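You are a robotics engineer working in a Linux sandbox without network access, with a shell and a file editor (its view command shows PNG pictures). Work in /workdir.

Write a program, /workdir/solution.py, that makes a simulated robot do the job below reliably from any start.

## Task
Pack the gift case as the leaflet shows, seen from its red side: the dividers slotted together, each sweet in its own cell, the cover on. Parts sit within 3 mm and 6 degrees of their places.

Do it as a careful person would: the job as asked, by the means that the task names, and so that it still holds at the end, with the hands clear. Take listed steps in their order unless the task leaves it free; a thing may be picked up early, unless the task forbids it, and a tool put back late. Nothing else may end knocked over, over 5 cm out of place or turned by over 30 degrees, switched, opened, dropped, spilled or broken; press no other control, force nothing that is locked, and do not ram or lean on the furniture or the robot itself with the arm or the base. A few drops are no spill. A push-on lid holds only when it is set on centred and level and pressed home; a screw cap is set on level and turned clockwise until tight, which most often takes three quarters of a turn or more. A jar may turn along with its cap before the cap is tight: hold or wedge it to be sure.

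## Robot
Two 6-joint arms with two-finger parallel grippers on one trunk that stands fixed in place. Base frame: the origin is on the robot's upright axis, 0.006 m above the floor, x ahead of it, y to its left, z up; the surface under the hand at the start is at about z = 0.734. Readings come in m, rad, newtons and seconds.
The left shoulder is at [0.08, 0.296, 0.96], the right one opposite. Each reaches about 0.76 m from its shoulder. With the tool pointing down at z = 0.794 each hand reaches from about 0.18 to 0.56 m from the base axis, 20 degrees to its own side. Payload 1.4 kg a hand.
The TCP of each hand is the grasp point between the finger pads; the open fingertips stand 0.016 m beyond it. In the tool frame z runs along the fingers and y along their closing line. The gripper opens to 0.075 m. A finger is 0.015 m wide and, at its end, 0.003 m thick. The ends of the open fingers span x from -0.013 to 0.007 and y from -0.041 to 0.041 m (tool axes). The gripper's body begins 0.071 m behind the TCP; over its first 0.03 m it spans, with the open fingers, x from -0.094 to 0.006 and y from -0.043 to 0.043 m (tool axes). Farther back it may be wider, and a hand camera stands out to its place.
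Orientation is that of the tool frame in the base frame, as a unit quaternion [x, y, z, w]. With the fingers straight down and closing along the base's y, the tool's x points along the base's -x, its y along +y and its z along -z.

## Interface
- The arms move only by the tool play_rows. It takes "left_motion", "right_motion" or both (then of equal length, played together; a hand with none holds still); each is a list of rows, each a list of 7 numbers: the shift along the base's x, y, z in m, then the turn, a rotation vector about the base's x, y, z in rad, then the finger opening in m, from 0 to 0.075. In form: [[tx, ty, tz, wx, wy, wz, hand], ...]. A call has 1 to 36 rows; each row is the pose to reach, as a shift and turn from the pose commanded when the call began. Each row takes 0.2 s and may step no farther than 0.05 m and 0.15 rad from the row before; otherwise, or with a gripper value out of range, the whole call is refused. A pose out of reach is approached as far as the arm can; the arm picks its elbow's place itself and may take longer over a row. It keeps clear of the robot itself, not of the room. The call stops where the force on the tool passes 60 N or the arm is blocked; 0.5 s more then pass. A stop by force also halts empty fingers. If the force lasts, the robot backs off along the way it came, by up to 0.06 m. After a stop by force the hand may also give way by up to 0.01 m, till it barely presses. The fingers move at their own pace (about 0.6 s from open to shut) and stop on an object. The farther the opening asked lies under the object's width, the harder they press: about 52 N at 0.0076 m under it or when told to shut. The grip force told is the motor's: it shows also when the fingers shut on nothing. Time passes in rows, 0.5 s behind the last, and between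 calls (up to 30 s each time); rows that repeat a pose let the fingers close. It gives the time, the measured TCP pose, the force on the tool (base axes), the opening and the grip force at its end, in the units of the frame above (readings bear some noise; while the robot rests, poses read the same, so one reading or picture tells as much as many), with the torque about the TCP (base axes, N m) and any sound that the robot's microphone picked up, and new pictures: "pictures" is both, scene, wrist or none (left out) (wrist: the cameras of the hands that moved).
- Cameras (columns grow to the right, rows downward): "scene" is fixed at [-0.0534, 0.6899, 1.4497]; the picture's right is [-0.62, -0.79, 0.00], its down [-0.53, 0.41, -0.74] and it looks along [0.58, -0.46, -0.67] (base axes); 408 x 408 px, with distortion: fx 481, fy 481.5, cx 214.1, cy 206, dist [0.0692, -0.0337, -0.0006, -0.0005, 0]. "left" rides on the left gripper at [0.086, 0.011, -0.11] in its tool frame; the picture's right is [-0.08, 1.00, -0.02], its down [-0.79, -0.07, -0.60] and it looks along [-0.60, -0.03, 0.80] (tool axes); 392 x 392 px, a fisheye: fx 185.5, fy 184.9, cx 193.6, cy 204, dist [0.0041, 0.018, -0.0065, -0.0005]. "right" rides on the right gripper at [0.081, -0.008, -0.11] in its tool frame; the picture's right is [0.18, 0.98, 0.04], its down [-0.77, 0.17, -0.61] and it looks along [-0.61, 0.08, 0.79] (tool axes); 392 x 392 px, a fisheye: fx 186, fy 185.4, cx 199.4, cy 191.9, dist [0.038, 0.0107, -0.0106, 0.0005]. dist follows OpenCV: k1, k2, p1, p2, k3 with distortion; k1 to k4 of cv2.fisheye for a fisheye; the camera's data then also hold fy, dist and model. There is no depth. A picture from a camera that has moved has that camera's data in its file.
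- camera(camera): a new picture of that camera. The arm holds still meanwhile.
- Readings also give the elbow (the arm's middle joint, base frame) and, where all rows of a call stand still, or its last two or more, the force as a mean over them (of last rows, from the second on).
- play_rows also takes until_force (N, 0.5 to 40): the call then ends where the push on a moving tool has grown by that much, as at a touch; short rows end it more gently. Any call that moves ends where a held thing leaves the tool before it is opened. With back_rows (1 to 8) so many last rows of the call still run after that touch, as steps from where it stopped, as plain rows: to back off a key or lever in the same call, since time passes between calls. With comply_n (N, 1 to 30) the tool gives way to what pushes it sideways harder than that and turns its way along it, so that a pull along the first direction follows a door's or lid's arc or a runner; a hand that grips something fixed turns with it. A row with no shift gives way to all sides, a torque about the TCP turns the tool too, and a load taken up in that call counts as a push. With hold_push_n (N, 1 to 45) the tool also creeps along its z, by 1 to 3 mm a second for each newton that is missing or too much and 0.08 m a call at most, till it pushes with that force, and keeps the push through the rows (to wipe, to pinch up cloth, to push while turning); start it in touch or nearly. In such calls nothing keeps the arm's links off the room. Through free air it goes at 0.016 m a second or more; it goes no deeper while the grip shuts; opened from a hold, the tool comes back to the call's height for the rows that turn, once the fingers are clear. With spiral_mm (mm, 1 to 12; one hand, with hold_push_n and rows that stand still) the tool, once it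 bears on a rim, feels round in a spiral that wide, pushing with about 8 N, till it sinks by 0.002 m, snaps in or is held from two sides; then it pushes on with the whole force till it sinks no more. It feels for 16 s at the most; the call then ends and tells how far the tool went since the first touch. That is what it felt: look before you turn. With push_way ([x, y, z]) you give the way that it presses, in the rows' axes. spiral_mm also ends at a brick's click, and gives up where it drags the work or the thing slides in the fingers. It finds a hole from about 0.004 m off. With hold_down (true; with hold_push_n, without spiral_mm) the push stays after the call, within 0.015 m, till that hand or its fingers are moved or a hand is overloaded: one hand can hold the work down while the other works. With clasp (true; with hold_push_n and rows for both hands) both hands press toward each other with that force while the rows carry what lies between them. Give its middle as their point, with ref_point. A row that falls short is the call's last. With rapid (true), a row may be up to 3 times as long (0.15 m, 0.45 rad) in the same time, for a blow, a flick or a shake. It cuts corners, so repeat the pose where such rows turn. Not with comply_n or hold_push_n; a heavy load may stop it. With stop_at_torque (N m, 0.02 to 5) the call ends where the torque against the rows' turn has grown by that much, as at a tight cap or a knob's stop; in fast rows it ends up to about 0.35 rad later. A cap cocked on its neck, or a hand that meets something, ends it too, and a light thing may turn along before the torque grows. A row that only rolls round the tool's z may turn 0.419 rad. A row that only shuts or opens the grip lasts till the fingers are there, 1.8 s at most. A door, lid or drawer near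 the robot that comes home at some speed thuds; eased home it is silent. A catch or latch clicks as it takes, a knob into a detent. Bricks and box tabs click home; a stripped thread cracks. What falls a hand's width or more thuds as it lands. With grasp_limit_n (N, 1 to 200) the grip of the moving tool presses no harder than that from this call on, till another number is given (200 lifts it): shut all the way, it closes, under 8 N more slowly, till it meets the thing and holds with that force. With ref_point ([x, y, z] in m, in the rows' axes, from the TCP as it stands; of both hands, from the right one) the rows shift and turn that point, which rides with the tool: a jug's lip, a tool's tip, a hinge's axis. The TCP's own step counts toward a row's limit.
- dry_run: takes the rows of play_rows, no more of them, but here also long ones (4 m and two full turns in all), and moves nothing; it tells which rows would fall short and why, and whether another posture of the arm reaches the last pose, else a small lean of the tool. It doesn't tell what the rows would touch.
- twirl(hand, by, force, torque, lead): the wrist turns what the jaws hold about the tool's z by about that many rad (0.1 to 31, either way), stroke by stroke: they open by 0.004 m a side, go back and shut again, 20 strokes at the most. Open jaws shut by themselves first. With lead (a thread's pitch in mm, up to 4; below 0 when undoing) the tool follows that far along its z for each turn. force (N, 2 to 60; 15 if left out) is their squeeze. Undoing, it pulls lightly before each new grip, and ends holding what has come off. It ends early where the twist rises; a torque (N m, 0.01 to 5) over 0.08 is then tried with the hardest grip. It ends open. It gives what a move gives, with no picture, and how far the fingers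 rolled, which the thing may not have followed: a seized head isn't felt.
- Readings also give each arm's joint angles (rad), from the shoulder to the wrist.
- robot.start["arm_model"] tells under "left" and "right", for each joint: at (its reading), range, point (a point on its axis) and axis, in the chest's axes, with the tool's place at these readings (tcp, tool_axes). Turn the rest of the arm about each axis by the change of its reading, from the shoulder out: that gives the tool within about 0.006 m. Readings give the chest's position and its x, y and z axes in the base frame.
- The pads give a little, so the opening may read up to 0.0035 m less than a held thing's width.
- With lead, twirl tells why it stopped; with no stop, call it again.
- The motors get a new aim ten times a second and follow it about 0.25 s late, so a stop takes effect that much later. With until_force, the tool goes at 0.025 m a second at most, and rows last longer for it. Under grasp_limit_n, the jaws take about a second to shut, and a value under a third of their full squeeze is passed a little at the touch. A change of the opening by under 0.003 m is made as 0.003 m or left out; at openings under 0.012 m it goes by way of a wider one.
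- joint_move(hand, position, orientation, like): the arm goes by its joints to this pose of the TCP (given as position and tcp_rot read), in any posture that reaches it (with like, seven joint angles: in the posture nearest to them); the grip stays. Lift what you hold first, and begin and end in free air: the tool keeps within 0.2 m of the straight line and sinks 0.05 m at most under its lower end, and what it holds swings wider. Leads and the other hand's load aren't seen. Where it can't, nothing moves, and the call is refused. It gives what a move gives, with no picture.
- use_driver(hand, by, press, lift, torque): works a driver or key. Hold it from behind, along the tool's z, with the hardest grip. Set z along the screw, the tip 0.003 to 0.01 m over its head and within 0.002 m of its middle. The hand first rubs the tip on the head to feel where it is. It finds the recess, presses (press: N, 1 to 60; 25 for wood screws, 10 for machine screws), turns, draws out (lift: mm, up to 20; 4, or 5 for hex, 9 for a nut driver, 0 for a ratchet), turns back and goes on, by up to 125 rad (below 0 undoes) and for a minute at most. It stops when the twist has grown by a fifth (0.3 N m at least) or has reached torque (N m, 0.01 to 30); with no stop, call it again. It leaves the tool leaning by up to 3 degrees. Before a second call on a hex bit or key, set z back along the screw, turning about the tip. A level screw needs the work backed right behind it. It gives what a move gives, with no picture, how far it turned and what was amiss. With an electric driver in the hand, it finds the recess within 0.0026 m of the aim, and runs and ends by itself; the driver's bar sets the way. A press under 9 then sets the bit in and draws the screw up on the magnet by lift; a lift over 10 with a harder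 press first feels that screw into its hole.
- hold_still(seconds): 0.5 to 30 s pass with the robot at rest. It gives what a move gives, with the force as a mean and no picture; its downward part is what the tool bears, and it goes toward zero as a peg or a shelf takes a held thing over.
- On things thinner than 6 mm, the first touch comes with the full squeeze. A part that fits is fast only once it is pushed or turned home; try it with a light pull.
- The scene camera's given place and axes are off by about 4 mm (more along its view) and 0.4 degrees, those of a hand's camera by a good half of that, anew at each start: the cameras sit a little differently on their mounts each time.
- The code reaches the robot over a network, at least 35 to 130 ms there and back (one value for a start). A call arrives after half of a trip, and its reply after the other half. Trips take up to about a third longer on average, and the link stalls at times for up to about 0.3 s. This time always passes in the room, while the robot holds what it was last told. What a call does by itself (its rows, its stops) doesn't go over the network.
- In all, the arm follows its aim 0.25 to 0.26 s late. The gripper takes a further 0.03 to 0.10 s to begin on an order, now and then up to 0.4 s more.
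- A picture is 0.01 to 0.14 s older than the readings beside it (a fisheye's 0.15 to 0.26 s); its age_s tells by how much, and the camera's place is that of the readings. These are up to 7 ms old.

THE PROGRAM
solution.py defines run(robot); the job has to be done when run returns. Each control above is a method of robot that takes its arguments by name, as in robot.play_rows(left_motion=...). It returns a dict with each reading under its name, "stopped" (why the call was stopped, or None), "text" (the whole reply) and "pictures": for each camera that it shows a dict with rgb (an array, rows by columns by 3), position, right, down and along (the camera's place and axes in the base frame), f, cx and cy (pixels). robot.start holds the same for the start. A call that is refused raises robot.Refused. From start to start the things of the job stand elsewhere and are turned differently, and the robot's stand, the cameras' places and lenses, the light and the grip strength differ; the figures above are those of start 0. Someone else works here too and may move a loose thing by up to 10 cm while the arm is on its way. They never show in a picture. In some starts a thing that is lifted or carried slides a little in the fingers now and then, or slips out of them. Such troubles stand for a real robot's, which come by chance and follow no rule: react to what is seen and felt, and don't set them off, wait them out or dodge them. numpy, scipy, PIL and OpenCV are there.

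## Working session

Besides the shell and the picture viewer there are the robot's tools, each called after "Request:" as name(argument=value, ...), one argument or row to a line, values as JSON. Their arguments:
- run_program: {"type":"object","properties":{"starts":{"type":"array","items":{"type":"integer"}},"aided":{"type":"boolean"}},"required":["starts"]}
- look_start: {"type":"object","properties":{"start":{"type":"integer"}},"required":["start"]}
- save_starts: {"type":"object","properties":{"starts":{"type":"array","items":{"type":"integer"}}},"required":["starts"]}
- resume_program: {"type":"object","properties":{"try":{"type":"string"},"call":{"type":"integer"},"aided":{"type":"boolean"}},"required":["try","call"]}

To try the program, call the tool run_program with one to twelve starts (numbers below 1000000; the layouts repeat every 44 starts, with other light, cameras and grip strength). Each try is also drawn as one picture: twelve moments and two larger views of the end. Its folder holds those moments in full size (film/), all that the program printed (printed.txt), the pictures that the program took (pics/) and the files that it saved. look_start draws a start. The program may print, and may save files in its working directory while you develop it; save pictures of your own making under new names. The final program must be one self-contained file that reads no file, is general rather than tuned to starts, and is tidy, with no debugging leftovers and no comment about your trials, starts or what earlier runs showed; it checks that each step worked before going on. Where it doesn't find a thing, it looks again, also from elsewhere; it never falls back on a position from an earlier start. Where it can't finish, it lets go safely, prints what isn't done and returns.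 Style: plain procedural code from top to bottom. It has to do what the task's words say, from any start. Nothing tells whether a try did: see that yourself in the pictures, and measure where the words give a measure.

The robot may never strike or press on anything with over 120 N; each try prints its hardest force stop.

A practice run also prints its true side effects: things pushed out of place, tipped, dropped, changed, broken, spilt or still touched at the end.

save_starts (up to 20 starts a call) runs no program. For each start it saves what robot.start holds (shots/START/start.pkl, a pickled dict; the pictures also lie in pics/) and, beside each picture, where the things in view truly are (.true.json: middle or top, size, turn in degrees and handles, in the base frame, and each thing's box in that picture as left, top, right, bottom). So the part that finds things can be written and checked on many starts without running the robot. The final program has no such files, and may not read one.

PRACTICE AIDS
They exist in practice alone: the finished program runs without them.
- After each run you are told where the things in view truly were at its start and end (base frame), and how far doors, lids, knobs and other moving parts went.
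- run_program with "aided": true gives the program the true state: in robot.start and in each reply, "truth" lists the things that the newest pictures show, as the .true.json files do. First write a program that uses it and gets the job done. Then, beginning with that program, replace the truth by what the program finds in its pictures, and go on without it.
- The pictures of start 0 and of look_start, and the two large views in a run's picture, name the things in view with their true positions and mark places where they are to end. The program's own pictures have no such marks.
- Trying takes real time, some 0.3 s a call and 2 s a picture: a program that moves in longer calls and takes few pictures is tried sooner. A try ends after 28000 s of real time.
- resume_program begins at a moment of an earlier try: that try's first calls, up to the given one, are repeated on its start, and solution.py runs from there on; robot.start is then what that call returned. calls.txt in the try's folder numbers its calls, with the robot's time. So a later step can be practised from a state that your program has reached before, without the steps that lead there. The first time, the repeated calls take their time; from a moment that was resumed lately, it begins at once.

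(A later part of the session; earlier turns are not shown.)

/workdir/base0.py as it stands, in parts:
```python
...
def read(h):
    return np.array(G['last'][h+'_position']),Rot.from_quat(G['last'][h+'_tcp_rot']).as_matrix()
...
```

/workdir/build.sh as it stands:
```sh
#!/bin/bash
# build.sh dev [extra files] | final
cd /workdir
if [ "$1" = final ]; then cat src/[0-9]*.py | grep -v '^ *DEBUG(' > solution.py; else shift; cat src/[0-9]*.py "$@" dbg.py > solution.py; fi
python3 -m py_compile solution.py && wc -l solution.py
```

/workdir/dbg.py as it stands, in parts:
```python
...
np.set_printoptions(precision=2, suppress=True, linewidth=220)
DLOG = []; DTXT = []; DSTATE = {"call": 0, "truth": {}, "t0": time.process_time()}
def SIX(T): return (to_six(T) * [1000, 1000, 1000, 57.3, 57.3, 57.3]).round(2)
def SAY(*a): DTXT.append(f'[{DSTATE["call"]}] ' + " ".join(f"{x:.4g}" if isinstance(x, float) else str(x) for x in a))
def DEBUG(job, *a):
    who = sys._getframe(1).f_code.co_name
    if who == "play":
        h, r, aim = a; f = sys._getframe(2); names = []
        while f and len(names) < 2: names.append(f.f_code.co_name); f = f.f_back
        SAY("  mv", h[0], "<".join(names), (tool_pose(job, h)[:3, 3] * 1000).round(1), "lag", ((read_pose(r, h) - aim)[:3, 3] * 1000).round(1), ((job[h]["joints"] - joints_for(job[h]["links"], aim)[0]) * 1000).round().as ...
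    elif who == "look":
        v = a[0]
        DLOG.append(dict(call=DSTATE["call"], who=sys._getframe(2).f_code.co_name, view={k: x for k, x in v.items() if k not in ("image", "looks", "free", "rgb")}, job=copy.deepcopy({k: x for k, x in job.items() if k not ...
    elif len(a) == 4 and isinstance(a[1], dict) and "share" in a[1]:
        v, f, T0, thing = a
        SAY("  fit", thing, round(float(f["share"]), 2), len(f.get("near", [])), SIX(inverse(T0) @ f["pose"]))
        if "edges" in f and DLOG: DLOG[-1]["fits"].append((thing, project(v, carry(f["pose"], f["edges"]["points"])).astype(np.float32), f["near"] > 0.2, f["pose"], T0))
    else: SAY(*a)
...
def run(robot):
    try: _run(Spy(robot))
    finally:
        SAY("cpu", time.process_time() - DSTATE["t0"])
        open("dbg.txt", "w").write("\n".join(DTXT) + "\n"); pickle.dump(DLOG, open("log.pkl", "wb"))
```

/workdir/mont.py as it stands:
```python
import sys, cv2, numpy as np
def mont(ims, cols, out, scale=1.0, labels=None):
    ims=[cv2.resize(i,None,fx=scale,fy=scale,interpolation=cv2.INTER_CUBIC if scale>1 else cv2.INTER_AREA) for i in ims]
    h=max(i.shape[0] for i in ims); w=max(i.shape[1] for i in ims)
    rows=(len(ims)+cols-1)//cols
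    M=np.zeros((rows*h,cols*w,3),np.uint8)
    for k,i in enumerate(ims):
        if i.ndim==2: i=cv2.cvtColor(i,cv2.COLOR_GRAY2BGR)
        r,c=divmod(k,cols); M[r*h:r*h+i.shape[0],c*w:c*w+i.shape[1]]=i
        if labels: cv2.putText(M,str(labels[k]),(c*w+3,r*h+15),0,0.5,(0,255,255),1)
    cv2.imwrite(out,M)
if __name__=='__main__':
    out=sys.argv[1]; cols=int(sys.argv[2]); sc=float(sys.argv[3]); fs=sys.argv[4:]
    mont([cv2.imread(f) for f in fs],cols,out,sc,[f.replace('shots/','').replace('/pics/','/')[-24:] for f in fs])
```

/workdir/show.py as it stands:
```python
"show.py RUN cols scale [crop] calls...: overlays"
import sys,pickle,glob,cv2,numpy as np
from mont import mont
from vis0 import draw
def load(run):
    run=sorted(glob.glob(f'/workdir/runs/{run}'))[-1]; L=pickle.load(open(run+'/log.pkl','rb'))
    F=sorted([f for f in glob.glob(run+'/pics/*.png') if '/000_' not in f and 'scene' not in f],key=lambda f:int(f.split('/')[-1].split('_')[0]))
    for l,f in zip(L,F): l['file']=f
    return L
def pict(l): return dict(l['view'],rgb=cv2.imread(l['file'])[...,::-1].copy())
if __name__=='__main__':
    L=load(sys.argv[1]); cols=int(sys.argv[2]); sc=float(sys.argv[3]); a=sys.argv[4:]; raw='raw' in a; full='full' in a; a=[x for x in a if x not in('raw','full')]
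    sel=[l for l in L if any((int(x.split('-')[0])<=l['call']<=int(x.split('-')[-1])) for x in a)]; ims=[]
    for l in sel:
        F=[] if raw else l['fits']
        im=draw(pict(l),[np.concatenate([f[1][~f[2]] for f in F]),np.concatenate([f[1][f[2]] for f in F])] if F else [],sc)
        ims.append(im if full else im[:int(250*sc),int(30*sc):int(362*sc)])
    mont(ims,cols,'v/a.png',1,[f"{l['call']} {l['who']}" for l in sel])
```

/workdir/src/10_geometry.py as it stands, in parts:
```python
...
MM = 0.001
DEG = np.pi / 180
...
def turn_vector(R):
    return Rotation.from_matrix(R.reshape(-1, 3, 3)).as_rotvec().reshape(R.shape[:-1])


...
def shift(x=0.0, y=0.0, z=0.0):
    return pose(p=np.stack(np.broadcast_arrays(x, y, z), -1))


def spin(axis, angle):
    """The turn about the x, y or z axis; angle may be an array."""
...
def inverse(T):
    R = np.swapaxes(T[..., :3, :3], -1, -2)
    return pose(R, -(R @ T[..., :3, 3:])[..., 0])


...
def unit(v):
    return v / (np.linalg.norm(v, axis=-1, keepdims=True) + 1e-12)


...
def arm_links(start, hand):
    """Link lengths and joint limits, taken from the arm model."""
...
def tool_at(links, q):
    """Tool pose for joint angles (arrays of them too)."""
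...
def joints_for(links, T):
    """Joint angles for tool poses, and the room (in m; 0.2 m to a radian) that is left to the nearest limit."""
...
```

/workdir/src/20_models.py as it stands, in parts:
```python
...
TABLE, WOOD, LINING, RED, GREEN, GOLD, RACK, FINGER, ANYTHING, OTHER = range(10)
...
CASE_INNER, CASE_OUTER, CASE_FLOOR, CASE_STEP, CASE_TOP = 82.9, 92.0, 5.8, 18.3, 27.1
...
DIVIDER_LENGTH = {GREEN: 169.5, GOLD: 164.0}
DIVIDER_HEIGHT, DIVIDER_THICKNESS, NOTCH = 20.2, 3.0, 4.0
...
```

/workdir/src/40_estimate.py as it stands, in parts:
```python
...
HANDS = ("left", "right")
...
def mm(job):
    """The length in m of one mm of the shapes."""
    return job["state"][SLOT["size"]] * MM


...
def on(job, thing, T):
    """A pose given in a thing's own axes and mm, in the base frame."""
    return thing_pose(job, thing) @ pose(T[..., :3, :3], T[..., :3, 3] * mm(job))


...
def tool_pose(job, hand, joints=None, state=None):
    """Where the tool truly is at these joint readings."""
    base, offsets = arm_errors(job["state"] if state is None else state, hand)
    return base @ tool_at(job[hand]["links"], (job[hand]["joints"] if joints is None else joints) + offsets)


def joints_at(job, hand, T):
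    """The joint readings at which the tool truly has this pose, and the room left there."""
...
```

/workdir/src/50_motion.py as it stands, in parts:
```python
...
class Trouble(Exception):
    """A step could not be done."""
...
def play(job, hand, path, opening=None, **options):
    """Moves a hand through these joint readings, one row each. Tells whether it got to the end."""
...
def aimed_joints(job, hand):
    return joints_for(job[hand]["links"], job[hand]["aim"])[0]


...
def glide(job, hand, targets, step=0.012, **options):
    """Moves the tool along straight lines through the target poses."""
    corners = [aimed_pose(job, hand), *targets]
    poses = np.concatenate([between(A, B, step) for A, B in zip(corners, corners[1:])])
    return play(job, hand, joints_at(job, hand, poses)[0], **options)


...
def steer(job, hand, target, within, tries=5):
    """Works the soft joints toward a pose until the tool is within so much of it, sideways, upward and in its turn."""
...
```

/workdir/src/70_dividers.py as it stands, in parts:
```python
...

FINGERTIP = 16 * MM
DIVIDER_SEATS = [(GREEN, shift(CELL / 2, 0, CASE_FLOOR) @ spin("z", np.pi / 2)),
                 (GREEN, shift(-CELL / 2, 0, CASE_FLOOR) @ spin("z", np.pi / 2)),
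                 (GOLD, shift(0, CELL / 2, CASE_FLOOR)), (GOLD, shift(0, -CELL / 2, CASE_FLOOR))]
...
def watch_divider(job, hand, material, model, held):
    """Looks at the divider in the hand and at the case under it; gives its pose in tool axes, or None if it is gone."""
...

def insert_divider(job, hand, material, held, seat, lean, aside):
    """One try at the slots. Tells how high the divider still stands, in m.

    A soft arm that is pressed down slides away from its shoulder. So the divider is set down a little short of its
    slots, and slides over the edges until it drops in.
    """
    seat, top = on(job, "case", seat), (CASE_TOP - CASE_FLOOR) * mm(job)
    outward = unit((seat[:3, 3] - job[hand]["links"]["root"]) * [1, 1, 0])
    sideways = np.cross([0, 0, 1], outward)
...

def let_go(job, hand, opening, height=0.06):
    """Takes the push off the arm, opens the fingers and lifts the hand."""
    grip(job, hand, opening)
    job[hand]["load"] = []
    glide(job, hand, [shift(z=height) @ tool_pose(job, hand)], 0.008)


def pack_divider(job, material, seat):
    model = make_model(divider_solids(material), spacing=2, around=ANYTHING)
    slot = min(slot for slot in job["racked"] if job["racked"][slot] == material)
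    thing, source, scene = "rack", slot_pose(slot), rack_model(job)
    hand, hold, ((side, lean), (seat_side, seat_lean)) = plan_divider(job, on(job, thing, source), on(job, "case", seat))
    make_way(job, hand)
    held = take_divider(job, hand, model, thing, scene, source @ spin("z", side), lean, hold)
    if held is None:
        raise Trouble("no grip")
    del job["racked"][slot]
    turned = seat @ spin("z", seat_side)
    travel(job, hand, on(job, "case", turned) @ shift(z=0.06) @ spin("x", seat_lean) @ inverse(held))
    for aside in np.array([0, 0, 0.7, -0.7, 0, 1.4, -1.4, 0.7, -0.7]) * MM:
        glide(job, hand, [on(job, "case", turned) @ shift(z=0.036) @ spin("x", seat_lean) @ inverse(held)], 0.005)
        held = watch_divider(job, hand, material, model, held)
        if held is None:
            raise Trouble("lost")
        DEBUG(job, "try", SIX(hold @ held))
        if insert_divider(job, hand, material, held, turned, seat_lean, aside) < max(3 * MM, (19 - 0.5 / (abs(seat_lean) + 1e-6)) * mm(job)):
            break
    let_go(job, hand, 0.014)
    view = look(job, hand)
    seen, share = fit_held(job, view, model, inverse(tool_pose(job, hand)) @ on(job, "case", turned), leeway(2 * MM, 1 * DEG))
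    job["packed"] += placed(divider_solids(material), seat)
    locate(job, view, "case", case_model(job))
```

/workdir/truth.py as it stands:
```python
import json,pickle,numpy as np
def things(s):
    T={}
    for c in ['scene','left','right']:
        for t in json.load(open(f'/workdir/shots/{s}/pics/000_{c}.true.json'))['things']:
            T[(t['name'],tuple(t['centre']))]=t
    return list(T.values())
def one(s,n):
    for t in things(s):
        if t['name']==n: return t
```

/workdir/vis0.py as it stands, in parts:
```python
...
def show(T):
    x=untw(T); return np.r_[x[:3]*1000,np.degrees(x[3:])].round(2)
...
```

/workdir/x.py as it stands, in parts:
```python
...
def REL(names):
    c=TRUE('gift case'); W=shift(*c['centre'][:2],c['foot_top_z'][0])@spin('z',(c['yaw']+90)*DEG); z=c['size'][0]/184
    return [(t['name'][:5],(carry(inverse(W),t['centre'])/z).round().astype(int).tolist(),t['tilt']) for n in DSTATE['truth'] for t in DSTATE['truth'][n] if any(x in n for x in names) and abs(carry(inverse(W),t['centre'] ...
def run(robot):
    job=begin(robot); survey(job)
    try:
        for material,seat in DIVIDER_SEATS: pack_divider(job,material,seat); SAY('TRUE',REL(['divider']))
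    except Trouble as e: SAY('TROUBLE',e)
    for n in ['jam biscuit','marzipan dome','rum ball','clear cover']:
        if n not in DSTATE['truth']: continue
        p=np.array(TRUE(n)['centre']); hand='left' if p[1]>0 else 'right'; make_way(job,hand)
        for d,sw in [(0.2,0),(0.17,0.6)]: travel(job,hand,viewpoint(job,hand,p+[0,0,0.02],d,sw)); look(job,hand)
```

```bash
cd /workdir && cat > t1.py <<'EOF'
import re,numpy as np
np.set_printoptions(precision=1,suppress=True)
for s in (24,7,36,20):
  for h in 'lr':
    A=[]
    for l in open(f'runs/011_start{s}/dbg.txt'):
        m=re.match(r'\[\d+\]\s+mv '+h+r' (\S+) \[(.*?)\] lag \[(.*?)\] \[(.*?)\]',l)
        if m and m[1].startswith('travel'): A.append(np.array((m[3]+' '+m[4]).split(),float))
    A=np.array(A); print(s,h,len(A),A.mean(0),A.std(0))
EOF
python3 t1.py
```

```text
24 l 15 [-0.2  0.2  0.5 -0.5 -0.1 -1.5  2.7 -1.3 -2.3] [ 1.1  1.   1.7  2.7  7.1 11.1  7.3  4.1  5. ]
24 r 19 [ 0.1 -0.   0.5  0.1 -1.8  1.6 -0.9 -0.7  1.1] [0.8 1.  1.4 3.1 5.3 6.3 5.5 3.8 2.5]
7 l 23 [ 0.4 -0.4 -0.1  1.7  1.4 -2.4  1.4  1.5 -0.4] [ 1.4  1.5  2.8  3.7  8.2 11.9  7.9  4.3  4.7]
7 r 12 [ 0.2  0.1 -0.8  1.8 -1.2  5.6 -3.5  1.6  2.6] [ 1.4  1.5  2.7  4.2 10.9 13.2  8.1  4.8  4.3]
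36 l 21 [ 0.1  0.9  0.3 -1.5 -1.2  1.8 -1.  -1.6 -2.6] [ 1.2  1.5  2.5  3.5  7.9 16.7 10.2  4.6  5. ]
36 r 16 [ 0.1 -0.5 -0.2  0.2 -1.6  3.9 -2.6  0.2  0.9] [ 1.4  1.1  2.6  3.4  8.3 11.8  7.3  5.3  3.6]
20 l 15 [ 0.4  0.2  0.8  0.6 -1.9 -0.5 -0.5  0.8 -0.1] [1.  1.5 1.8 2.8 6.6 7.4 6.3 4.  4.2]
20 r 19 [ 0.5 -0.2 -0.1 -0.4 -0.3  1.8 -1.6 -1.1  1.6] [0.9 1.1 1.8 3.7 8.2 8.1 6.  6.1 5.2]
```

```bash
cd /workdir && python3 - <<'EOF'
s=open('src/70_dividers.py').read()
a=s.index('def insert_divider'); b=s.index('def let_go')
new='''def fitting(job, hand, material, held, seat, lean):
    """What the steps of an insertion have in common. Its x axis points to the end of the divider that goes in first."""
    fits = [{"hand": hand, "half": DIVIDER_LENGTH[material] / 2 * mm(job), "lean": way * lean,
             "seat": on(job, "case", seat) @ spin("z", angle), "held": held @ spin("z", angle)}
            for way, angle in ((1, 0), (-1, np.pi))]
    rooms = [joints_at(job, hand, tool_for(fit, np.array([0, 0, 0, 15, 27]) * MM))[1] for fit in fits]
    outward = [fit["seat"][:3, 0] @ unit(fit["seat"][:3, 3] - job[hand]["links"]["root"]) for fit in fits]
    return fits[np.argmax(np.minimum(rooms, 0.008) + 0.1 * MM * np.array(outward))]


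def tool_for(fit, offsets):
    """The tool pose for five offsets of a divider from its seat: along it, sideways at both ends, upward at both ends."""
    along, y1, y2, z1, z2 = np.moveaxis(offsets, -1, 0)
    tilts = spin("z", (y1 - y2) / 2 / fit["half"]) @ spin("y", (z2 - z1) / 2 / fit["half"]) @ spin("x", fit["lean"])
    return fit["seat"] @ shift(along, (y1 + y2) / 2, (z1 + z2) / 2) @ tilts @ inverse(fit["held"])


def offsets_of(job, fit, joints=None):
    T = inverse(fit["seat"]) @ tool_pose(job, fit["hand"], joints) @ fit["held"]
    ends = T[..., :3, 3:] + T[..., :3, :1] * [fit["half"], -fit["half"]]
    return np.concatenate([T[..., :1, 3], ends[..., 1, :], ends[..., 2, :]], -1)


def work_divider(job, fit, offsets, forces=(0, 0, 0, 0, 0), sway=(0, 0, 0, 0, 0)):
    """Aims at five offsets (mm), adds forces (N) along them and sways to and fro (mm); gives the offsets reached."""
    hand = fit["hand"]
    slopes = (offsets_of(job, fit, job[hand]["joints"] + 1e-5 * np.eye(6)) - offsets_of(job, fit)) / 1e-5
    swing = np.outer(np.interp(np.arange(25 if np.any(sway) else 1), [0, 6, 18, 24], [0, 1, -1, 0]), sway)
    path = joints_at(job, hand, tool_for(fit, (offsets + swing) * MM))[0] + (forces + swing / 3) @ slopes.T / JOINT_STIFFNESS
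    play(job, hand, np.r_[np.linspace(aimed_joints(job, hand), path[0], 7)[1:-1], path])
    DEBUG(job, "now", np.array(offsets), np.array(sway), offsets_of(job, fit) / MM)
    return offsets_of(job, fit) / MM


def enter_grooves(job, fit):
    """Slides the leading end along the wall into its groove, then the other end over the rim into its own."""
    rim, dip = (CASE_TOP - CASE_FLOOR) * mm(job) / MM, np.clip(0.7 / (abs(fit["lean"]) + 0.01), 3, 6)
    work_divider(job, fit, [-5, 0, 0, rim + 3, rim + 15])
    steer(job, fit["hand"], tool_for(fit, np.array([-5, 0, 0, rim - dip, rim + 6]) * MM), (1.5 * MM, 1 * MM, 0.6 * DEG), 4)
    DEBUG(job, "now", offsets_of(job, fit) / MM)
    for wide in (2, 3, 4):
        work_divider(job, fit, [0, 0, 0, rim - dip, rim + 5], [2, 0, 0, 0, 0], [0, wide, wide / 3, 0, 0])
        now = work_divider(job, fit, [0.5, 0, 0, rim - dip, rim - 3], [1, 0, 0, 0, -1.5], [0, 0, wide, 0, 0])
        if now[3:].max() < rim - 2.5:
            return True
    return False


def enter_notches(job, fit):
    """Slides the divider lengthwise until it straddles the two below it, then sideways into their notches."""
    height = DIVIDER_HEIGHT * mm(job) / MM
    work_divider(job, fit, [0, 0, 0, height + 3, height + 3])
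    for level, ways in ((height, [[1, 0, 0, 0, 0]] * 3), (height / 2, [[0, 1, 1, 0, 0], [0, 1, 0, 0, 0], [0, 0, 1, 0, 0]])):
        for wide, way in zip((1.5, 2.5, 3), np.array(ways)):
            now = work_divider(job, fit, [0, 0, 0, level - 4, level - 2], [0, 0, 0, -1, -1], wide * way)
            if now[3:].max() < level - 3:
                break
        else:
            return False
    return True


def push_home(job, fit):
    now = offsets_of(job, fit) / MM
    for step in range(5):
        level = max(now[3:].mean() - 7, 0)
        now = work_divider(job, fit, [0, 0, 0, level, level], [0, 0, 0, -1, -1], np.array([0.5, 1, 1, 0, 0]) * (step > 1))
        if now[3:].max() < 2:
            return True
    return False


'''
s=s[:a]+new+s[b:]
s=s.replace("FINGERTIP = 16 * MM\n","FINGERTIP = 16 * MM\nJOINT_STIFFNESS = np.array([80, 80, 80, 10, 10, 10])\n")
a=s.index('    for aside in'); b=s.index('    let_go(job, hand, 0.014)')
s=s[:a]+'''    good = 0
    for attempt in range(6):
        glide(job, hand, [on(job, "case", turned) @ shift(z=0.036) @ spin("x", seat_lean) @ inverse(held)], 0.003)
        held = watch_divider(job, hand, material, model, held)
        if held is None:
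            raise Trouble("lost")
        DEBUG(job, "try", SIX(hold @ held))
        fit = fitting(job, hand, material, held, turned, seat_lean)
        ok = (enter_grooves if material == GREEN else enter_notches)(job, fit) and (abs(seat_lean) > 3 * DEG or push_home(job, fit))
        DEBUG(job, "result", ok, REL(["divider"]))
        good += ok
        if ok and attempt >= 2:
            break
'''+s[b:]
open('src/70_dividers.py','w').write(s)
s=open('x.py').read()
s=s[:s.index("    for n in ['jam biscuit'")]
open('x.py','w').write(s)
s=open('dbg.py').read()
s=s.replace('''        SAY("  mv"''','''        DMOV.append((h, job[h]["joints"], joints_for(job[h]["links"], aim)[0], r[h + "_ft_force"], r[h + "_ft_torque"]))
        SAY("  mv"''').replace("DLOG = [];","DLOG = []; DMOV = [];").replace('''pickle.dump(DLOG, open("log.pkl", "wb"))''','''pickle.dump(DLOG, open("log.pkl", "wb")); pickle.dump(DMOV, open("mov.pkl", "wb"))''')
open('dbg.py','w').write(s)
EOF
./build.sh dev x.py
```

```text
974 solution.py
```

Request:
run_program(
  starts=[24,7,36,20],
  aided=true,
)

```text
start 24: the program ran to its end; ended at 568 s after 203 calls; force stops 0; side effects: none; picture: runs/012_start24/film.png
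truly, at the start (base frame, m): green divider middle [0.27, -0.294, 0.759], turned -102.0 degrees; gold divider middle [0.331, -0.306, 0.759], turned -102.0 degrees; green divider middle [0.3, -0.3, 0.759], turned -102.0 degrees; gold divider middle [0.361, -0.313, 0.759], turned -102.0 degrees; beehive sweet middle [0.52, 0.219, 0.762], turned -84.0 degrees; punch cake middle [0.574, 0.092, 0.76], turned -163.0 degrees; jam biscuit middle [0.456, 0.236, 0.758], turned 60.0 degrees; rum ball middle [0.599, 0.141, 0.761], turned 156.0 degrees; marzipan dome middle [0.49, 0.104, 0.761], turned -57.0 degrees; punch cake middle [0.433, 0.173, 0.76], turned -71.0 degrees; jam biscuit middle [0.579, 0.232, 0.758], turned -35.0 degrees; rum ball middle [0.438, 0.113, 0.761], turned -43.0 degrees; beehive sweet middle [0.521, 0.151, 0.762], turned -148.0 degrees; clear cover middle [0.517, -0.342, 0.767], turned 160.0 degrees; divider rack middle [0.315, -0.303, 0.749], turned -102.0 degrees; gift case middle [0.477, -0.072, 0.756], turned -96.0 degrees
truly, at the end (base frame, m): green divider middle [0.505, -0.076, 0.758], turned -96.0 degrees; gold divider middle [0.479, -0.045, 0.758], turned 174.0 degrees; green divider middle [0.447, -0.071, 0.758], turned -96.0 degrees; gold divider middle [0.474, -0.103, 0.758], turned 174.0 degrees; beehive sweet middle [0.52, 0.219, 0.762], turned -84.0 degrees; punch cake middle [0.574, 0.092, 0.76], turned -163.0 degrees; jam biscuit middle [0.456, 0.236, 0.758], turned 60.0 degrees; rum ball middle [0.599, 0.141, 0.761], turned 156.0 degrees; marzipan dome middle [0.49, 0.104, 0.761], turned -57.0 degrees; punch cake middle [0.433, 0.173, 0.76], turned -71.0 degrees; jam biscuit middle [0.579, 0.232, 0.758], turned -35.0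 degrees; rum ball middle [0.438, 0.113, 0.761], turned -43.0 degrees; beehive sweet middle [0.521, 0.151, 0.762], turned -148.0 degrees; clear cover middle [0.517, -0.342, 0.767], turned 160.0 degrees; gift case middle [0.476, -0.073, 0.756], turned -96.0 degrees; divider rack middle [0.315, -0.303, 0.749], turned -102.0 degrees

start 7: the program ran to its end; ended at 553 s after 200 calls; force stops 0; side effects: none; picture: runs/012_start7/film.png
truly, at the start (base frame, m): green divider middle [0.435, -0.165, 0.751], turned -73.0 degrees; gold divider middle [0.496, -0.147, 0.751], turned -73.0 degrees; green divider middle [0.466, -0.156, 0.751], turned -73.0 degrees; gold divider middle [0.527, -0.138, 0.751], turned -73.0 degrees; beehive sweet middle [0.589, 0.484, 0.754], turned 118.0 degrees; punch cake middle [0.565, 0.294, 0.753], turned 136.0 degrees; jam biscuit middle [0.485, 0.36, 0.75], turned -79.0 degrees; rum ball middle [0.608, 0.339, 0.754], turned -33.0 degrees; marzipan dome middle [0.52, 0.496, 0.753], turned -108.0 degrees; punch cake middle [0.47, 0.452, 0.753], turned 14.0 degrees; jam biscuit middle [0.44, 0.408, 0.75], turned 146.0 degrees; rum ball middle [0.637, 0.391, 0.754], turned -64.0 degrees; beehive sweet middle [0.542, 0.386, 0.754], turned 44.0 degrees; clear cover middle [0.75, -0.217, 0.759], turned -78.0 degrees; divider rack middle [0.481, -0.152, 0.741], turned -73.0 degrees; gift case middle [0.583, 0.099, 0.749], turned -87.0 degrees
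truly, at the end (base frame, m): green divider middle [0.611, 0.102, 0.75], turned -87.0 degrees; gold divider middle [0.58, 0.13, 0.75], turned 3.0 degrees; green divider middle [0.551, 0.099, 0.75], turned -88.0 degrees; gold divider middle [0.582, 0.071, 0.75], turned 2.0 degrees; beehive sweet middle [0.589, 0.484, 0.754], turned 118.0 degrees; punch cake middle [0.565, 0.294, 0.753], turned 136.0 degrees; jam biscuit middle [0.485, 0.36, 0.75], turned -79.0 degrees; rum ball middle [0.608, 0.339, 0.754], turned -33.0 degrees; marzipan dome middle [0.52, 0.496, 0.753], turned -108.0 degrees; punch cake middle [0.47, 0.452, 0.753], turned 14.0 degrees; jam biscuit middle [0.44, 0.408, 0.75], turned 146.0 degrees; rum ball middle [0.637, 0.391, 0.754], turned -64.0 degrees; beehive sweet middle [0.542, 0.386, 0.754], turned 44.0 degrees; clear cover middle [0.75, -0.217, 0.759], turned -78.0 degrees; gift case middle [0.582, 0.1, 0.749], turned -87.0 degrees; divider rack middle [0.479, -0.153, 0.741], turned -72.0 degrees

start 36: the program ran to its end; ended at 724 s after 232 calls; force stops 0; side effects: none; picture: runs/012_start36/film.png
truly, at the start (base frame, m): green divider middle [0.414, -0.208, 0.752], turned -93.0 degrees; gold divider middle [0.472, -0.212, 0.752], turned -93.0 degrees; green divider middle [0.443, -0.21, 0.752], turned -93.0 degrees; gold divider middle [0.501, -0.213, 0.752], turned -93.0 degrees; beehive sweet middle [0.532, 0.439, 0.755], turned 33.0 degrees; punch cake middle [0.64, 0.411, 0.753], turned -130.0 degrees; jam biscuit middle [0.471, 0.44, 0.751], turned 179.0 degrees; rum ball middle [0.636, 0.33, 0.754], turned 112.0 degrees; marzipan dome middle [0.454, 0.296, 0.754], turned -180.0 degrees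; punch cake middle [0.559, 0.256, 0.753], turned -107.0 degrees; jam biscuit middle [0.458, 0.362, 0.751], turned -166.0 degrees; rum ball middle [0.615, 0.247, 0.754], turned -63.0 degrees; beehive sweet middle [0.547, 0.334, 0.755], turned 171.0 degrees; clear cover middle [0.653, -0.279, 0.759], turned -76.0 degrees; divider rack middle [0.457, -0.211, 0.742], turned -93.0 degrees; gift case middle [0.598, 0.049, 0.749], turned -94.0 degrees
truly, at the end (base frame, m): green divider middle [0.624, 0.048, 0.751], turned -94.0 degrees; gold divider middle [0.599, 0.076, 0.76], turned -177.0 degrees; green divider middle [0.57, 0.052, 0.751], turned -94.0 degrees; gold divider middle [0.593, 0.023, 0.763], turned 176.0 degrees; beehive sweet middle [0.532, 0.439, 0.755], turned 33.0 degrees; punch cake middle [0.64, 0.411, 0.753], turned -130.0 degrees; jam biscuit middle [0.471, 0.44, 0.751], turned 179.0 degrees; rum ball middle [0.636, 0.33, 0.754], turned 112.0 degrees; marzipan dome middle [0.454, 0.296, 0.754], turned -180.0 degrees; punch cake middle [0.559, 0.256, 0.753], turned -107.0 degrees; jam biscuit middle [0.458, 0.362, 0.751], turned -166.0 degrees; rum ball middle [0.615, 0.247, 0.754], turned -63.0 degrees; beehive sweet middle [0.547, 0.334, 0.755], turned 171.0 degrees; clear cover middle [0.653, -0.279, 0.759], turned -76.0 degrees; gift case middle [0.597, 0.05, 0.749], turned -94.0 degrees; divider rack middle [0.455, -0.21, 0.742], turned -94.0 degrees

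start 20: the program ran to its end; ended at 559 s after 200 calls; force stops 0; side effects: none; picture: runs/012_start20/film.png
truly, at the start (base frame, m): green divider middle [0.353, -0.297, 0.745], turned -89.0 degrees; gold divider middle [0.409, -0.296, 0.745], turned -89.0 degrees; green divider middle [0.381, -0.296, 0.745], turned -89.0 degrees; gold divider middle [0.437, -0.295, 0.745], turned -89.0 degrees; beehive sweet middle [0.554, 0.279, 0.749], turned -80.0 degrees; punch cake middle [0.497, 0.173, 0.747], turned 172.0 degrees; jam biscuit middle [0.402, 0.307, 0.745], turned -15.0 degrees; rum ball middle [0.546, 0.204, 0.748], turned 143.0 degrees; marzipan dome middle [0.456, 0.315, 0.748], turned 38.0 degrees; punch cake middle [0.452, 0.236, 0.747], turned -47.0 degrees; jam biscuit middle [0.395, 0.198, 0.745], turned 105.0 degrees; rum ball middle [0.391, 0.246, 0.748], turned -149.0 degrees; beehive sweet middle [0.45, 0.165, 0.749], turned -13.0 degrees; clear cover middle [0.553, -0.323, 0.752], turned -92.0 degrees; gift case middle [0.466, -0.061, 0.743], turned -90.0 degrees; divider rack middle [0.395, -0.296, 0.736], turned -89.0 degrees
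truly, at the end (base frame, m): green divider middle [0.492, -0.062, 0.744], turned -90.0 degrees; gold divider middle [0.466, -0.036, 0.744], turned -179.0 degrees; green divider middle [0.44, -0.063, 0.744], turned -90.0 degrees; gold divider middle [0.466, -0.089, 0.744], turned -180.0 degrees; beehive sweet middle [0.554, 0.279, 0.749], turned -80.0 degrees; punch cake middle [0.497, 0.173, 0.747], turned 172.0 degrees; jam biscuit middle [0.402, 0.307, 0.745], turned -15.0 degrees; rum ball middle [0.546, 0.204, 0.748], turned 143.0 degrees; marzipan dome middle [0.456, 0.315, 0.748], turned 38.0 degrees; punch cake middle [0.452, 0.236, 0.747], turned -47.0 degrees; jam biscuit middle [0.395, 0.198, 0.745], turned 105.0 degrees; rum ball middle [0.391, 0.246, 0.748], turned -149.0 degrees; beehive sweet middle [0.45, 0.165, 0.749], turned -13.0 degrees; clear cover middle [0.605, -0.287, 0.752], turned -92.0 degrees; gift case middle [0.466, -0.062, 0.743], turned -90.0 degrees; divider rack middle [0.396, -0.296, 0.736], turned -90.0 degrees
```

```bash
cd /workdir; cat > tries.py <<'EOF'
import sys,glob,re
for f in sorted(glob.glob(f'runs/{sys.argv[1]}_*/dbg.txt')):
    out=f.split('/')[1]; n=0
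    for l in open(f):
        w=l.split()
        if len(w)<2: continue
        if w[1]=='plan': out+=' | '+w[2][0]
        if w[1]=='try': n=0
        if w[1]=='now': n+=1
        if w[1]=='result': out+=f' {n}'+('' if w[2]=='True' else 'X')
    print(out)
EOF
python3 tries.py 012
```

```text
012_start20 | r 5 5 5 | r 5 5 8 | r 4 4X 5X 5X 4X 5X | r 4 4 4
012_start24 | r 5 5 5 | r 6 6 6 | r 4X 4X 4X 4X 4X 4X | r 4X 4X 4X 4
012_start36 | l 8X 4 4 | l 5 5 5 | r 5X 5X 5X 6X 5X 7X | r 4X 4X 4X 4X 4X 4X
012_start7 | l 4 4 4 | l 6 6 6 | l 6 4X 4X 7 | l 7X 4X 7
```

```bash
cd /workdir && grep -E "plan|try|now|result" runs/012_start24/dbg.txt | sed 's/  */ /g' | awk 'NR<9 || (NR>47 && NR<62) || (NR>84 && NR<93)|| (NR>102)' | cut -c1-170; echo;  grep -E "plan|try|now|result" runs/012_start36/dbg.txt | sed 's/  */ /g' | awk 'NR<12 || (NR>45 && NR<61) || (NR>91 && NR<99)' | cut -c1-170
```

```text
[29] plan right 0.25 [ -2.78 0. 27.55 0. 170.01 0. ] [0. 0. 0. 0.]
[43] try [-0.88 -0.03 -0.01 -0.05 0.08 0.05]
[44] now [-5. 0. 0. 24.92 36.92] [0 0 0 0 0] [-3.78 0.2 -0.49 28.4 38.4 ]
[48] now [-7.24 1.26 1.02 12.17 24.74]
[49] now [ 0. 0. 0. 15.92 26.92] [0. 2. 0.67 0. 0. ] [ 2.14 -2.72 -2.55 15.6 23.84]
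[50] now [ 0.5 0. 0. 15.92 18.92] [0 0 2 0 0] [ 3.31 4.48 2.69 11.35 13.04]
[51] now [0. 0. 0. 5.2 5.2] [0. 0. 0. 0. 0.] [-0.53 3.73 3.24 -1.16 -0. ]
[51] result True [('green', [27, -1, 16], 1)]
[115] plan right 0.0158 [ -1.39 0. 27.75 0. 175.01 0. ] [0. 0. 0. 0.]
[128] try [-0.06 0.04 1.04 0.11 -0.08 -0.2 ]
[129] now [ 0. 0. 0. 23.82 23.82] [0 0 0 0 0] [ 0.26 -0.46 -0.6 25.17 25.42]
[130] now [ 0. 0. 0. 16.82 18.82] [1.5 0. 0. 0. 0. ] [ 4.24 1.24 1.14 22.6 22.32]
[131] now [ 0. 0. 0. 16.82 18.82] [2.5 0. 0. 0. 0. ] [ 4.42 -0.49 -0.63 22.49 22.16]
[132] now [ 0. 0. 0. 16.82 18.82] [3 0 0 0 0] [ 3.42 -1.77 -1.93 22.35 22.53]
[132] result False [('green', [27, 0, 15], 0), ('green', [-29, 1, 15], 0), ('gold ', [-4, 29, 38], 1)]
[134] try [-1.23 0.07 1.01 0.1 -0.09 -0.19]
[135] now [ 0. 0. 0. 23.83 23.83] [0 0 0 0 0] [ 0.87 -3.45 -4.26 28.09 29.17]
[136] now [ 0. 0. 0. 16.83 18.83] [1.5 0. 0. 0. 0. ] [ 6.37 0.37 0.05 22.31 20.94]
[137] now [ 0. 0. 0. 16.83 18.83] [2.5 0. 0. 0. 0. ] [ 4.78 -0.22 -0.98 22.04 21.97]
[138] now [ 0. 0. 0. 16.83 18.83] [3 0 0 0 0] [ 5.08 -0.26 -0.72 21.89 21.6 ]
[138] result False [('green', [27, 0, 15], 0), ('green', [-29, 1, 15], 0), ('gold ', [-5, 29, 38], 1)]
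[140] try [-0.08 -0. 0.98 0.18 -0.06 -0.5 ]
[165] plan right 0 [ -1.39 0. 27.79 0. 175.01 0. ] [0. 0. 0. 0.]
[178] try [ 0.44 -0.06 0.02 -0.07 0.1 0.03]
[179] now [ 0. 0. 0. 23.86 23.86] [0 0 0 0 0] [ 1.22 -0.47 -0.84 27.81 26.6 ]
[180] now [ 0. 0. 0. 16.86 18.86] [1.5 0. 0. 0. 0. ] [-5.82 -1.61 -2. 17.48 23. ]
[181] now [ 0. 0. 0. 16.86 18.86] [2.5 0. 0. 0. 0. ] [-7.72 -2.61 -2.51 16.91 22.77]
[182] now [ 0. 0. 0. 16.86 18.86] [3 0 0 0 0] [-7.86 -2.01 -2.5 16.45 22.38]
[182] result False [('green', [27, -1, 15], 0), ('green', [-29, 1, 15], 1), ('gold ', [-4, 28, 29], 6), ('gold ', [-9, -28, 35], 2)]
[184] try [-0.52 -0.12 -0.02 0.11 0.11 -0.31]
[194] result False [('green', [28, -1, 15], 0), ('green', [-29, 1, 15], 0), ('gold ', [0, 28, 15], 0), ('gold ', [-6, -29, 35], 2)]
[196] try [-1.64 -0.04 -0.12 0.16 0.16 -0.33]
[197] now [ 0. 0. 0. 23.87 23.87] [0 0 0 0 0] [ 0.1 0. 0.09 26.94 26.34]
[198] now [ 0. 0. 0. 16.87 18.87] [1.5 0. 0. 0. 0. ] [-2.27 -1.34 -1.66 10.77 13.59]
[199] now [0. 0. 0. 6.44 8.44] [0. 1.5 1.5 0. 0. ] [-1.6 -0.93 -1.64 0.07 2.65]
[200] now [0 0 0 0 0] [0. 0. 0. 0. 0.] [ 0.48 -1.06 -1.54 -0.67 -1.44]
[200] result True [('green', [28, 0, 15], 0), ('green', [-28, -1, 15], 0), ('gold ', [0, 27, 15], 0), ('gold ', [1, -29, 15], 1)]

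[29] plan left 17.82 [-61.16 0. 23.55 0. 145.01 0. ] [180. 0. 180. 12.]
[44] try [ 1.74 0.05 -0.15 -0.06 0.08 -0.19]
[45] now [-5. 0. 0. 23.55 35.55] [0 0 0 0 0] [-5.81 2.85 3.11 17.82 28.67]
[49] now [-2.7 1.68 0.87 10.95 19.85]
[50] now [ 0. 0. 0. 17.36 25.55] [0. 2. 0.67 0. 0. ] [ 5.49 -5.17 -5.77 20.77 26.8 ]
[51] now [ 0.5 0. 0. 17.36 17.55] [0 0 2 0 0] [12.13 -3.8 -5.92 20.58 16.19]
[52] now [ 0. 0. 0. 17.36 25.55] [0. 3. 1. 0. 0.] [ 11.35 -9.53 -11.29 21.03 24.2 ]
[53] now [ 0.5 0. 0. 17.36 17.55] [0 0 3 0 0] [15.26 -4.47 -8.02 20.82 15.59]
[54] now [ 0. 0. 0. 17.36 25.55] [0. 4. 1.33 0. 0. ] [ 11.96 -9.87 -12.22 20.94 23.7 ]
[55] now [ 0.5 0. 0. 17.36 17.55] [0 0 4 0 0] [15.62 -4.65 -8.79 21.45 16.8 ]
[55] result False [('green', [33, 15, 35], 13)]
[120] plan right 12.43 [-61.33 0. 23.61 0. 145.01 0. ] [0. 0. 0. 7.]
[135] try [ 0.47 -0.02 -0.68 0.01 0.05 0.01]
[136] now [ 0. 0. 0. 22.53 22.53] [0 0 0 0 0] [-0.73 0.32 -0.45 26.38 25.92]
[137] now [ 0. 0. 0. 15.53 17.53] [1.5 0. 0. 0. 0. ] [1.35 3.56 3.61 8.38 8.61]
[138] now [0. 0. 0. 5.76 7.76] [0. 1.5 1.5 0. 0. ] [-0.45 1.9 2.07 7.38 9.85]
[139] now [0. 0. 0. 5.76 7.76] [0. 2.5 0. 0. 0. ] [-0.17 1.6 2.4 6.87 9.12]
[140] now [0. 0. 0. 5.76 7.76] [0 0 3 0 0] [-0.09 1.41 0.43 7.26 9.62]
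[140] result False [('gold ', [0, 25, 26], 7), ('green', [29, 0, 16], 0), ('green', [-28, 1, 16], 0)]
[142] try [ 0.47 -0.02 -0.68 0.01 0.05 0.01]
[143] now [ 0. 0. 0. 22.54 22.54] [0 0 0 0 0] [-1.36 1.97 2.16 26.72 27.41]
[144] now [ 0. 0. 0. 15.54 17.54] [1.5 0. 0. 0. 0. ] [1.6 4.86 5.42 8.42 8. ]
[145] now [0. 0. 0. 5.77 7.77] [0. 1.5 1.5 0. 0. ] [0.2 2.12 2.96 7.26 9.06]
[146] now [0. 0. 0. 5.77 7.77] [0. 2.5 0. 0. 0. ] [-0.18 1.71 2.65 7.27 9.08]
[147] now [0. 0. 0. 5.77 7.77] [0 0 3 0 0] [ 0.05 1.54 1.07 7.81 10.14]
[147] result False [('gold ', [0, 25, 26], 7), ('green', [28, 0, 16], 0), ('green', [-28, 1, 16], 0)]
[181] plan right 3.591 [-61.46 0. 23.66 0. 145.01 0. ] [0. 0. 0. 0.]
[195] try [-0.32 -0.13 0.05 -0.01 0.03 0.12]
[196] now [ 0. 0. 0. 22.57 22.57] [0 0 0 0 0] [ 0.51 0.72 0.7 28.66 28.15]
[197] now [ 0. 0. 0. 15.57 17.57] [1.5 0. 0. 0. 0. ] [-3. -1.66 -1.57 16.61 20.11]
[198] now [ 0. 0. 0. 15.57 17.57] [2.5 0. 0. 0. 0. ] [-2.75 0.52 -0.59 17.26 20.54]
[199] now [ 0. 0. 0. 15.57 17.57] [3 0 0 0 0] [-2.21 0.69 0.07 17.18 19.96]
[199] result False [('gold ', [0, 28, 25], 0), ('gold ', [-2, -28, 36], 1), ('green', [28, 1, 16], 0), ('green', [-28, 0, 16], 0)]
```

```bash
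cd /workdir && cat > t1.py <<'EOF'
from dev import *
for s in (24,7,36,20):
    M=pickle.load(open(f'runs/012_start{s}/mov.pkl','rb')); st=pickle.load(open(f'shots/{s}/start.pkl','rb'))
    for h in HANDS:
        L=arm_links(st,h); A=[];B=[]
        for hh,q,a,F,T in M:
            if hh!=h: continue
            T0=tool_at(L,q); T1=tool_at(L,q+1e-6*np.eye(6)); J=np.c_[T1[:,:3,3]-T0[:3,3],turn_vector(T1[:,:3,:3]@T0[:3,:3].T)]/1e-6
            A.append(J@np.r_[F,T]); B.append(q-a)
        A=np.array(A);B=np.array(B)
        if len(A)<40: continue
        print(s,h,len(A),'k',np.array([np.polyfit(B[:,j],A[:,j],1)[0] for j in range(6)]).round(0),'kinv',np.array([1/np.polyfit(A[:,j],B[:,j],1)[0] for j in range(6)]).round(0),'r',np.array([np.corrcoef(B[:,j],A[:,j])[0,1] for j in range(6)]).round(2),'c',np.array([np.polyfit(B[:,j],A[:,j],1)[1] for j in range(6)]).round(2))
EOF
python3 t1.py; grep -E "^\[(129|13[0-2]|179|18[0-2])\]" runs/012_start24/dbg.txt | grep mv | cut -c1-200
```

```text
24 right 150 k [35. 47.  9. -5.  9.  1.] kinv [ 169.  110.  855. -375.   20.  452.] r [ 0.45  0.65  0.1  -0.12  0.68  0.04] c [-0.05  0.06 -0.25 -0.01  0.01 -0.  ]
7 left 148 k [68. 28. 16.  1. 12.  3.] kinv [ 260.  182.  281. 1823.   31.  283.] r [0.51 0.39 0.24 0.03 0.62 0.1 ] c [ 0.03 -0.07 -0.1   0.   -0.01  0.01]
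36 left 86 k [66. 26.  5.  2.  9. -0.] kinv [  254.   278.   775.  2240.    24. -6797.] r [ 0.51  0.31  0.08  0.03  0.62 -0.01] c [-0.   -0.1  -0.17 -0.13  0.02 -0.01]
36 right 99 k [23. 50. 22.  3.  8.  2.] kinv [2286.  111.  350.  519.   36.  375.] r [0.1  0.67 0.25 0.08 0.46 0.07] c [-0.07  0.15 -0.16  0.09  0.01 -0.02]
20 right 148 k [52. 36.  4.  2.  5.  1.] kinv [ 173.  143. 2558. 2278.   32.  221.] r [0.55 0.5  0.04 0.03 0.4  0.08] c [ 0.04 -0.08 -0.08  0.02  0.02 -0.  ]
[129]   mv r work_divider<enter_notches [476.9 -44.4 799.3] lag [ 0.  -0.   1.4] [ 0 -7  8 -4  0  0] F [-1.1, -0.4, 0.3] w 0.0026 49.4 
[130]   mv r work_divider<enter_notches [472.8 -45.7 796.5] lag [-2.   1.3 11.7] [ -1 -26   5  17 -15  -1] F [4.2, 2.7, 2.6] w 0.0026 50 
[131]   mv r work_divider<enter_notches [472.8 -44.1 796.4] lag [-1.9  2.5 11.5] [  0 -26   5  13 -18   1] F [0.6, 0.8, 3.2] w 0.0026 49.5 
[132]   mv r work_divider<enter_notches [473.9 -42.9 796.5] lag [-0.7  3.5 11.6] [  1 -22  -4  14 -16   2] F [1.3, 0.5, 4.0] w 0.0026 50.3 
[179]   mv r work_divider<enter_notches [ 470.9 -103.   801.7] lag [ 0.8 -0.5  3.4] [ 0 -9  3  0  3 -3] F [-0.7, -0.5, 0.0] w 0.0026 50 
[180]   mv r work_divider<enter_notches [ 464.9 -103.3  794.8] lag [-2.9  0.5  8.5] [  1 -14  -8  30  -6  -1] F [2.4, 0.5, 3.2] w 0.0026 49.8 
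[181]   mv r work_divider<enter_notches [ 463.  -103.8  794.4] lag [-4.8 -1.5  8. ] [ -2 -20   6  26  -8   2] F [5.8, 2.5, 3.9] w 0.0026 49.6 
[182]   mv r work_divider<enter_notches [ 462.9 -103.7  794. ] lag [-5.4 -0.5  7.6] [ -1 -22  13  20 -13  -2] F [0.2, -0.8, 3.9] w 0.0026 50.1 
```

```bash
cd /workdir && python3 - <<'EOF'
s=open('src/70_dividers.py').read()
a=s.index('def enter_notches'); b=s.index('def push_home')
s=s[:a]+'''def enter_notches(job, fit):
    """Slides the tilted divider lengthwise until it straddles the two below it, then sideways into their notches."""
    top = DIVIDER_HEIGHT * mm(job) / MM
    work_divider(job, fit, [-3, 0, 0, top + 4, top + 14])
    steer(job, fit["hand"], tool_for(fit, np.array([-3, 0, 0, top - 3, top + 7]) * MM), (1.5 * MM, 1.5 * MM, 0.6 * DEG), 3)
    DEBUG(job, "now", offsets_of(job, fit) / MM)
    for wide in (2, 3, 4, 5):
        now = work_divider(job, fit, [0, 0, 0, top - 8, top], [0.5, 0, 0, -1.2, -0.6], [wide, 0, 0, 0, 0])
        if now[3:].mean() < top - 4.5:
            break
    else:
        return False
    for sway in ((2.5, 2.5), (5, 3), (3, 5), (6, 6)):
        now = work_divider(job, fit, [0, 0, 0, top / 2 - 5, top / 2 - 1], [0.5, 0, 0, -1, -1], [0, *sway, 0, 0])
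        if now[3:].mean() < top / 2 - 4.5:
            return True
    return False


'''+s[b:]
s=s.replace('''    fits = [{"hand": hand, "half": DIVIDER_LENGTH[material] / 2 * mm(job), "lean": way * lean,
''','''    pivot = shift(z=DIVIDER_HEIGHT / 2 * mm(job) * (material == GOLD))
    fits = [{"hand": hand, "half": DIVIDER_LENGTH[material] / 2 * mm(job), "lean": pivot @ spin("x", way * lean) @ inverse(pivot),
''').replace('@ spin("x", fit["lean"])','@ fit["lean"]').replace('abs(fit["lean"]) + 0.01','abs(fit["lean"][2, 1]) + 0.01')
open('src/70_dividers.py','w').write(s)
EOF
./build.sh dev x.py; python3 - <<'EOF'
import sys; sys.path.insert(0,'/workdir')
import os; os.chdir('/workdir')
import show,cv2,numpy as np
from mont import mont
ims=[]
for s in (24,7,36,20):
    L=show.load(f'011_start{s}')
    for l in (L[-7],L[-2],L[-1]): ims.append(cv2.resize(cv2.imread(l['file'])[:270,20:372],None,fx=1.4,fy=1.4,interpolation=cv2.INTER_CUBIC))
mont(ims,3,'v/a.png',1,['']*len(ims))
EOF
```

```text
980 solution.py
```

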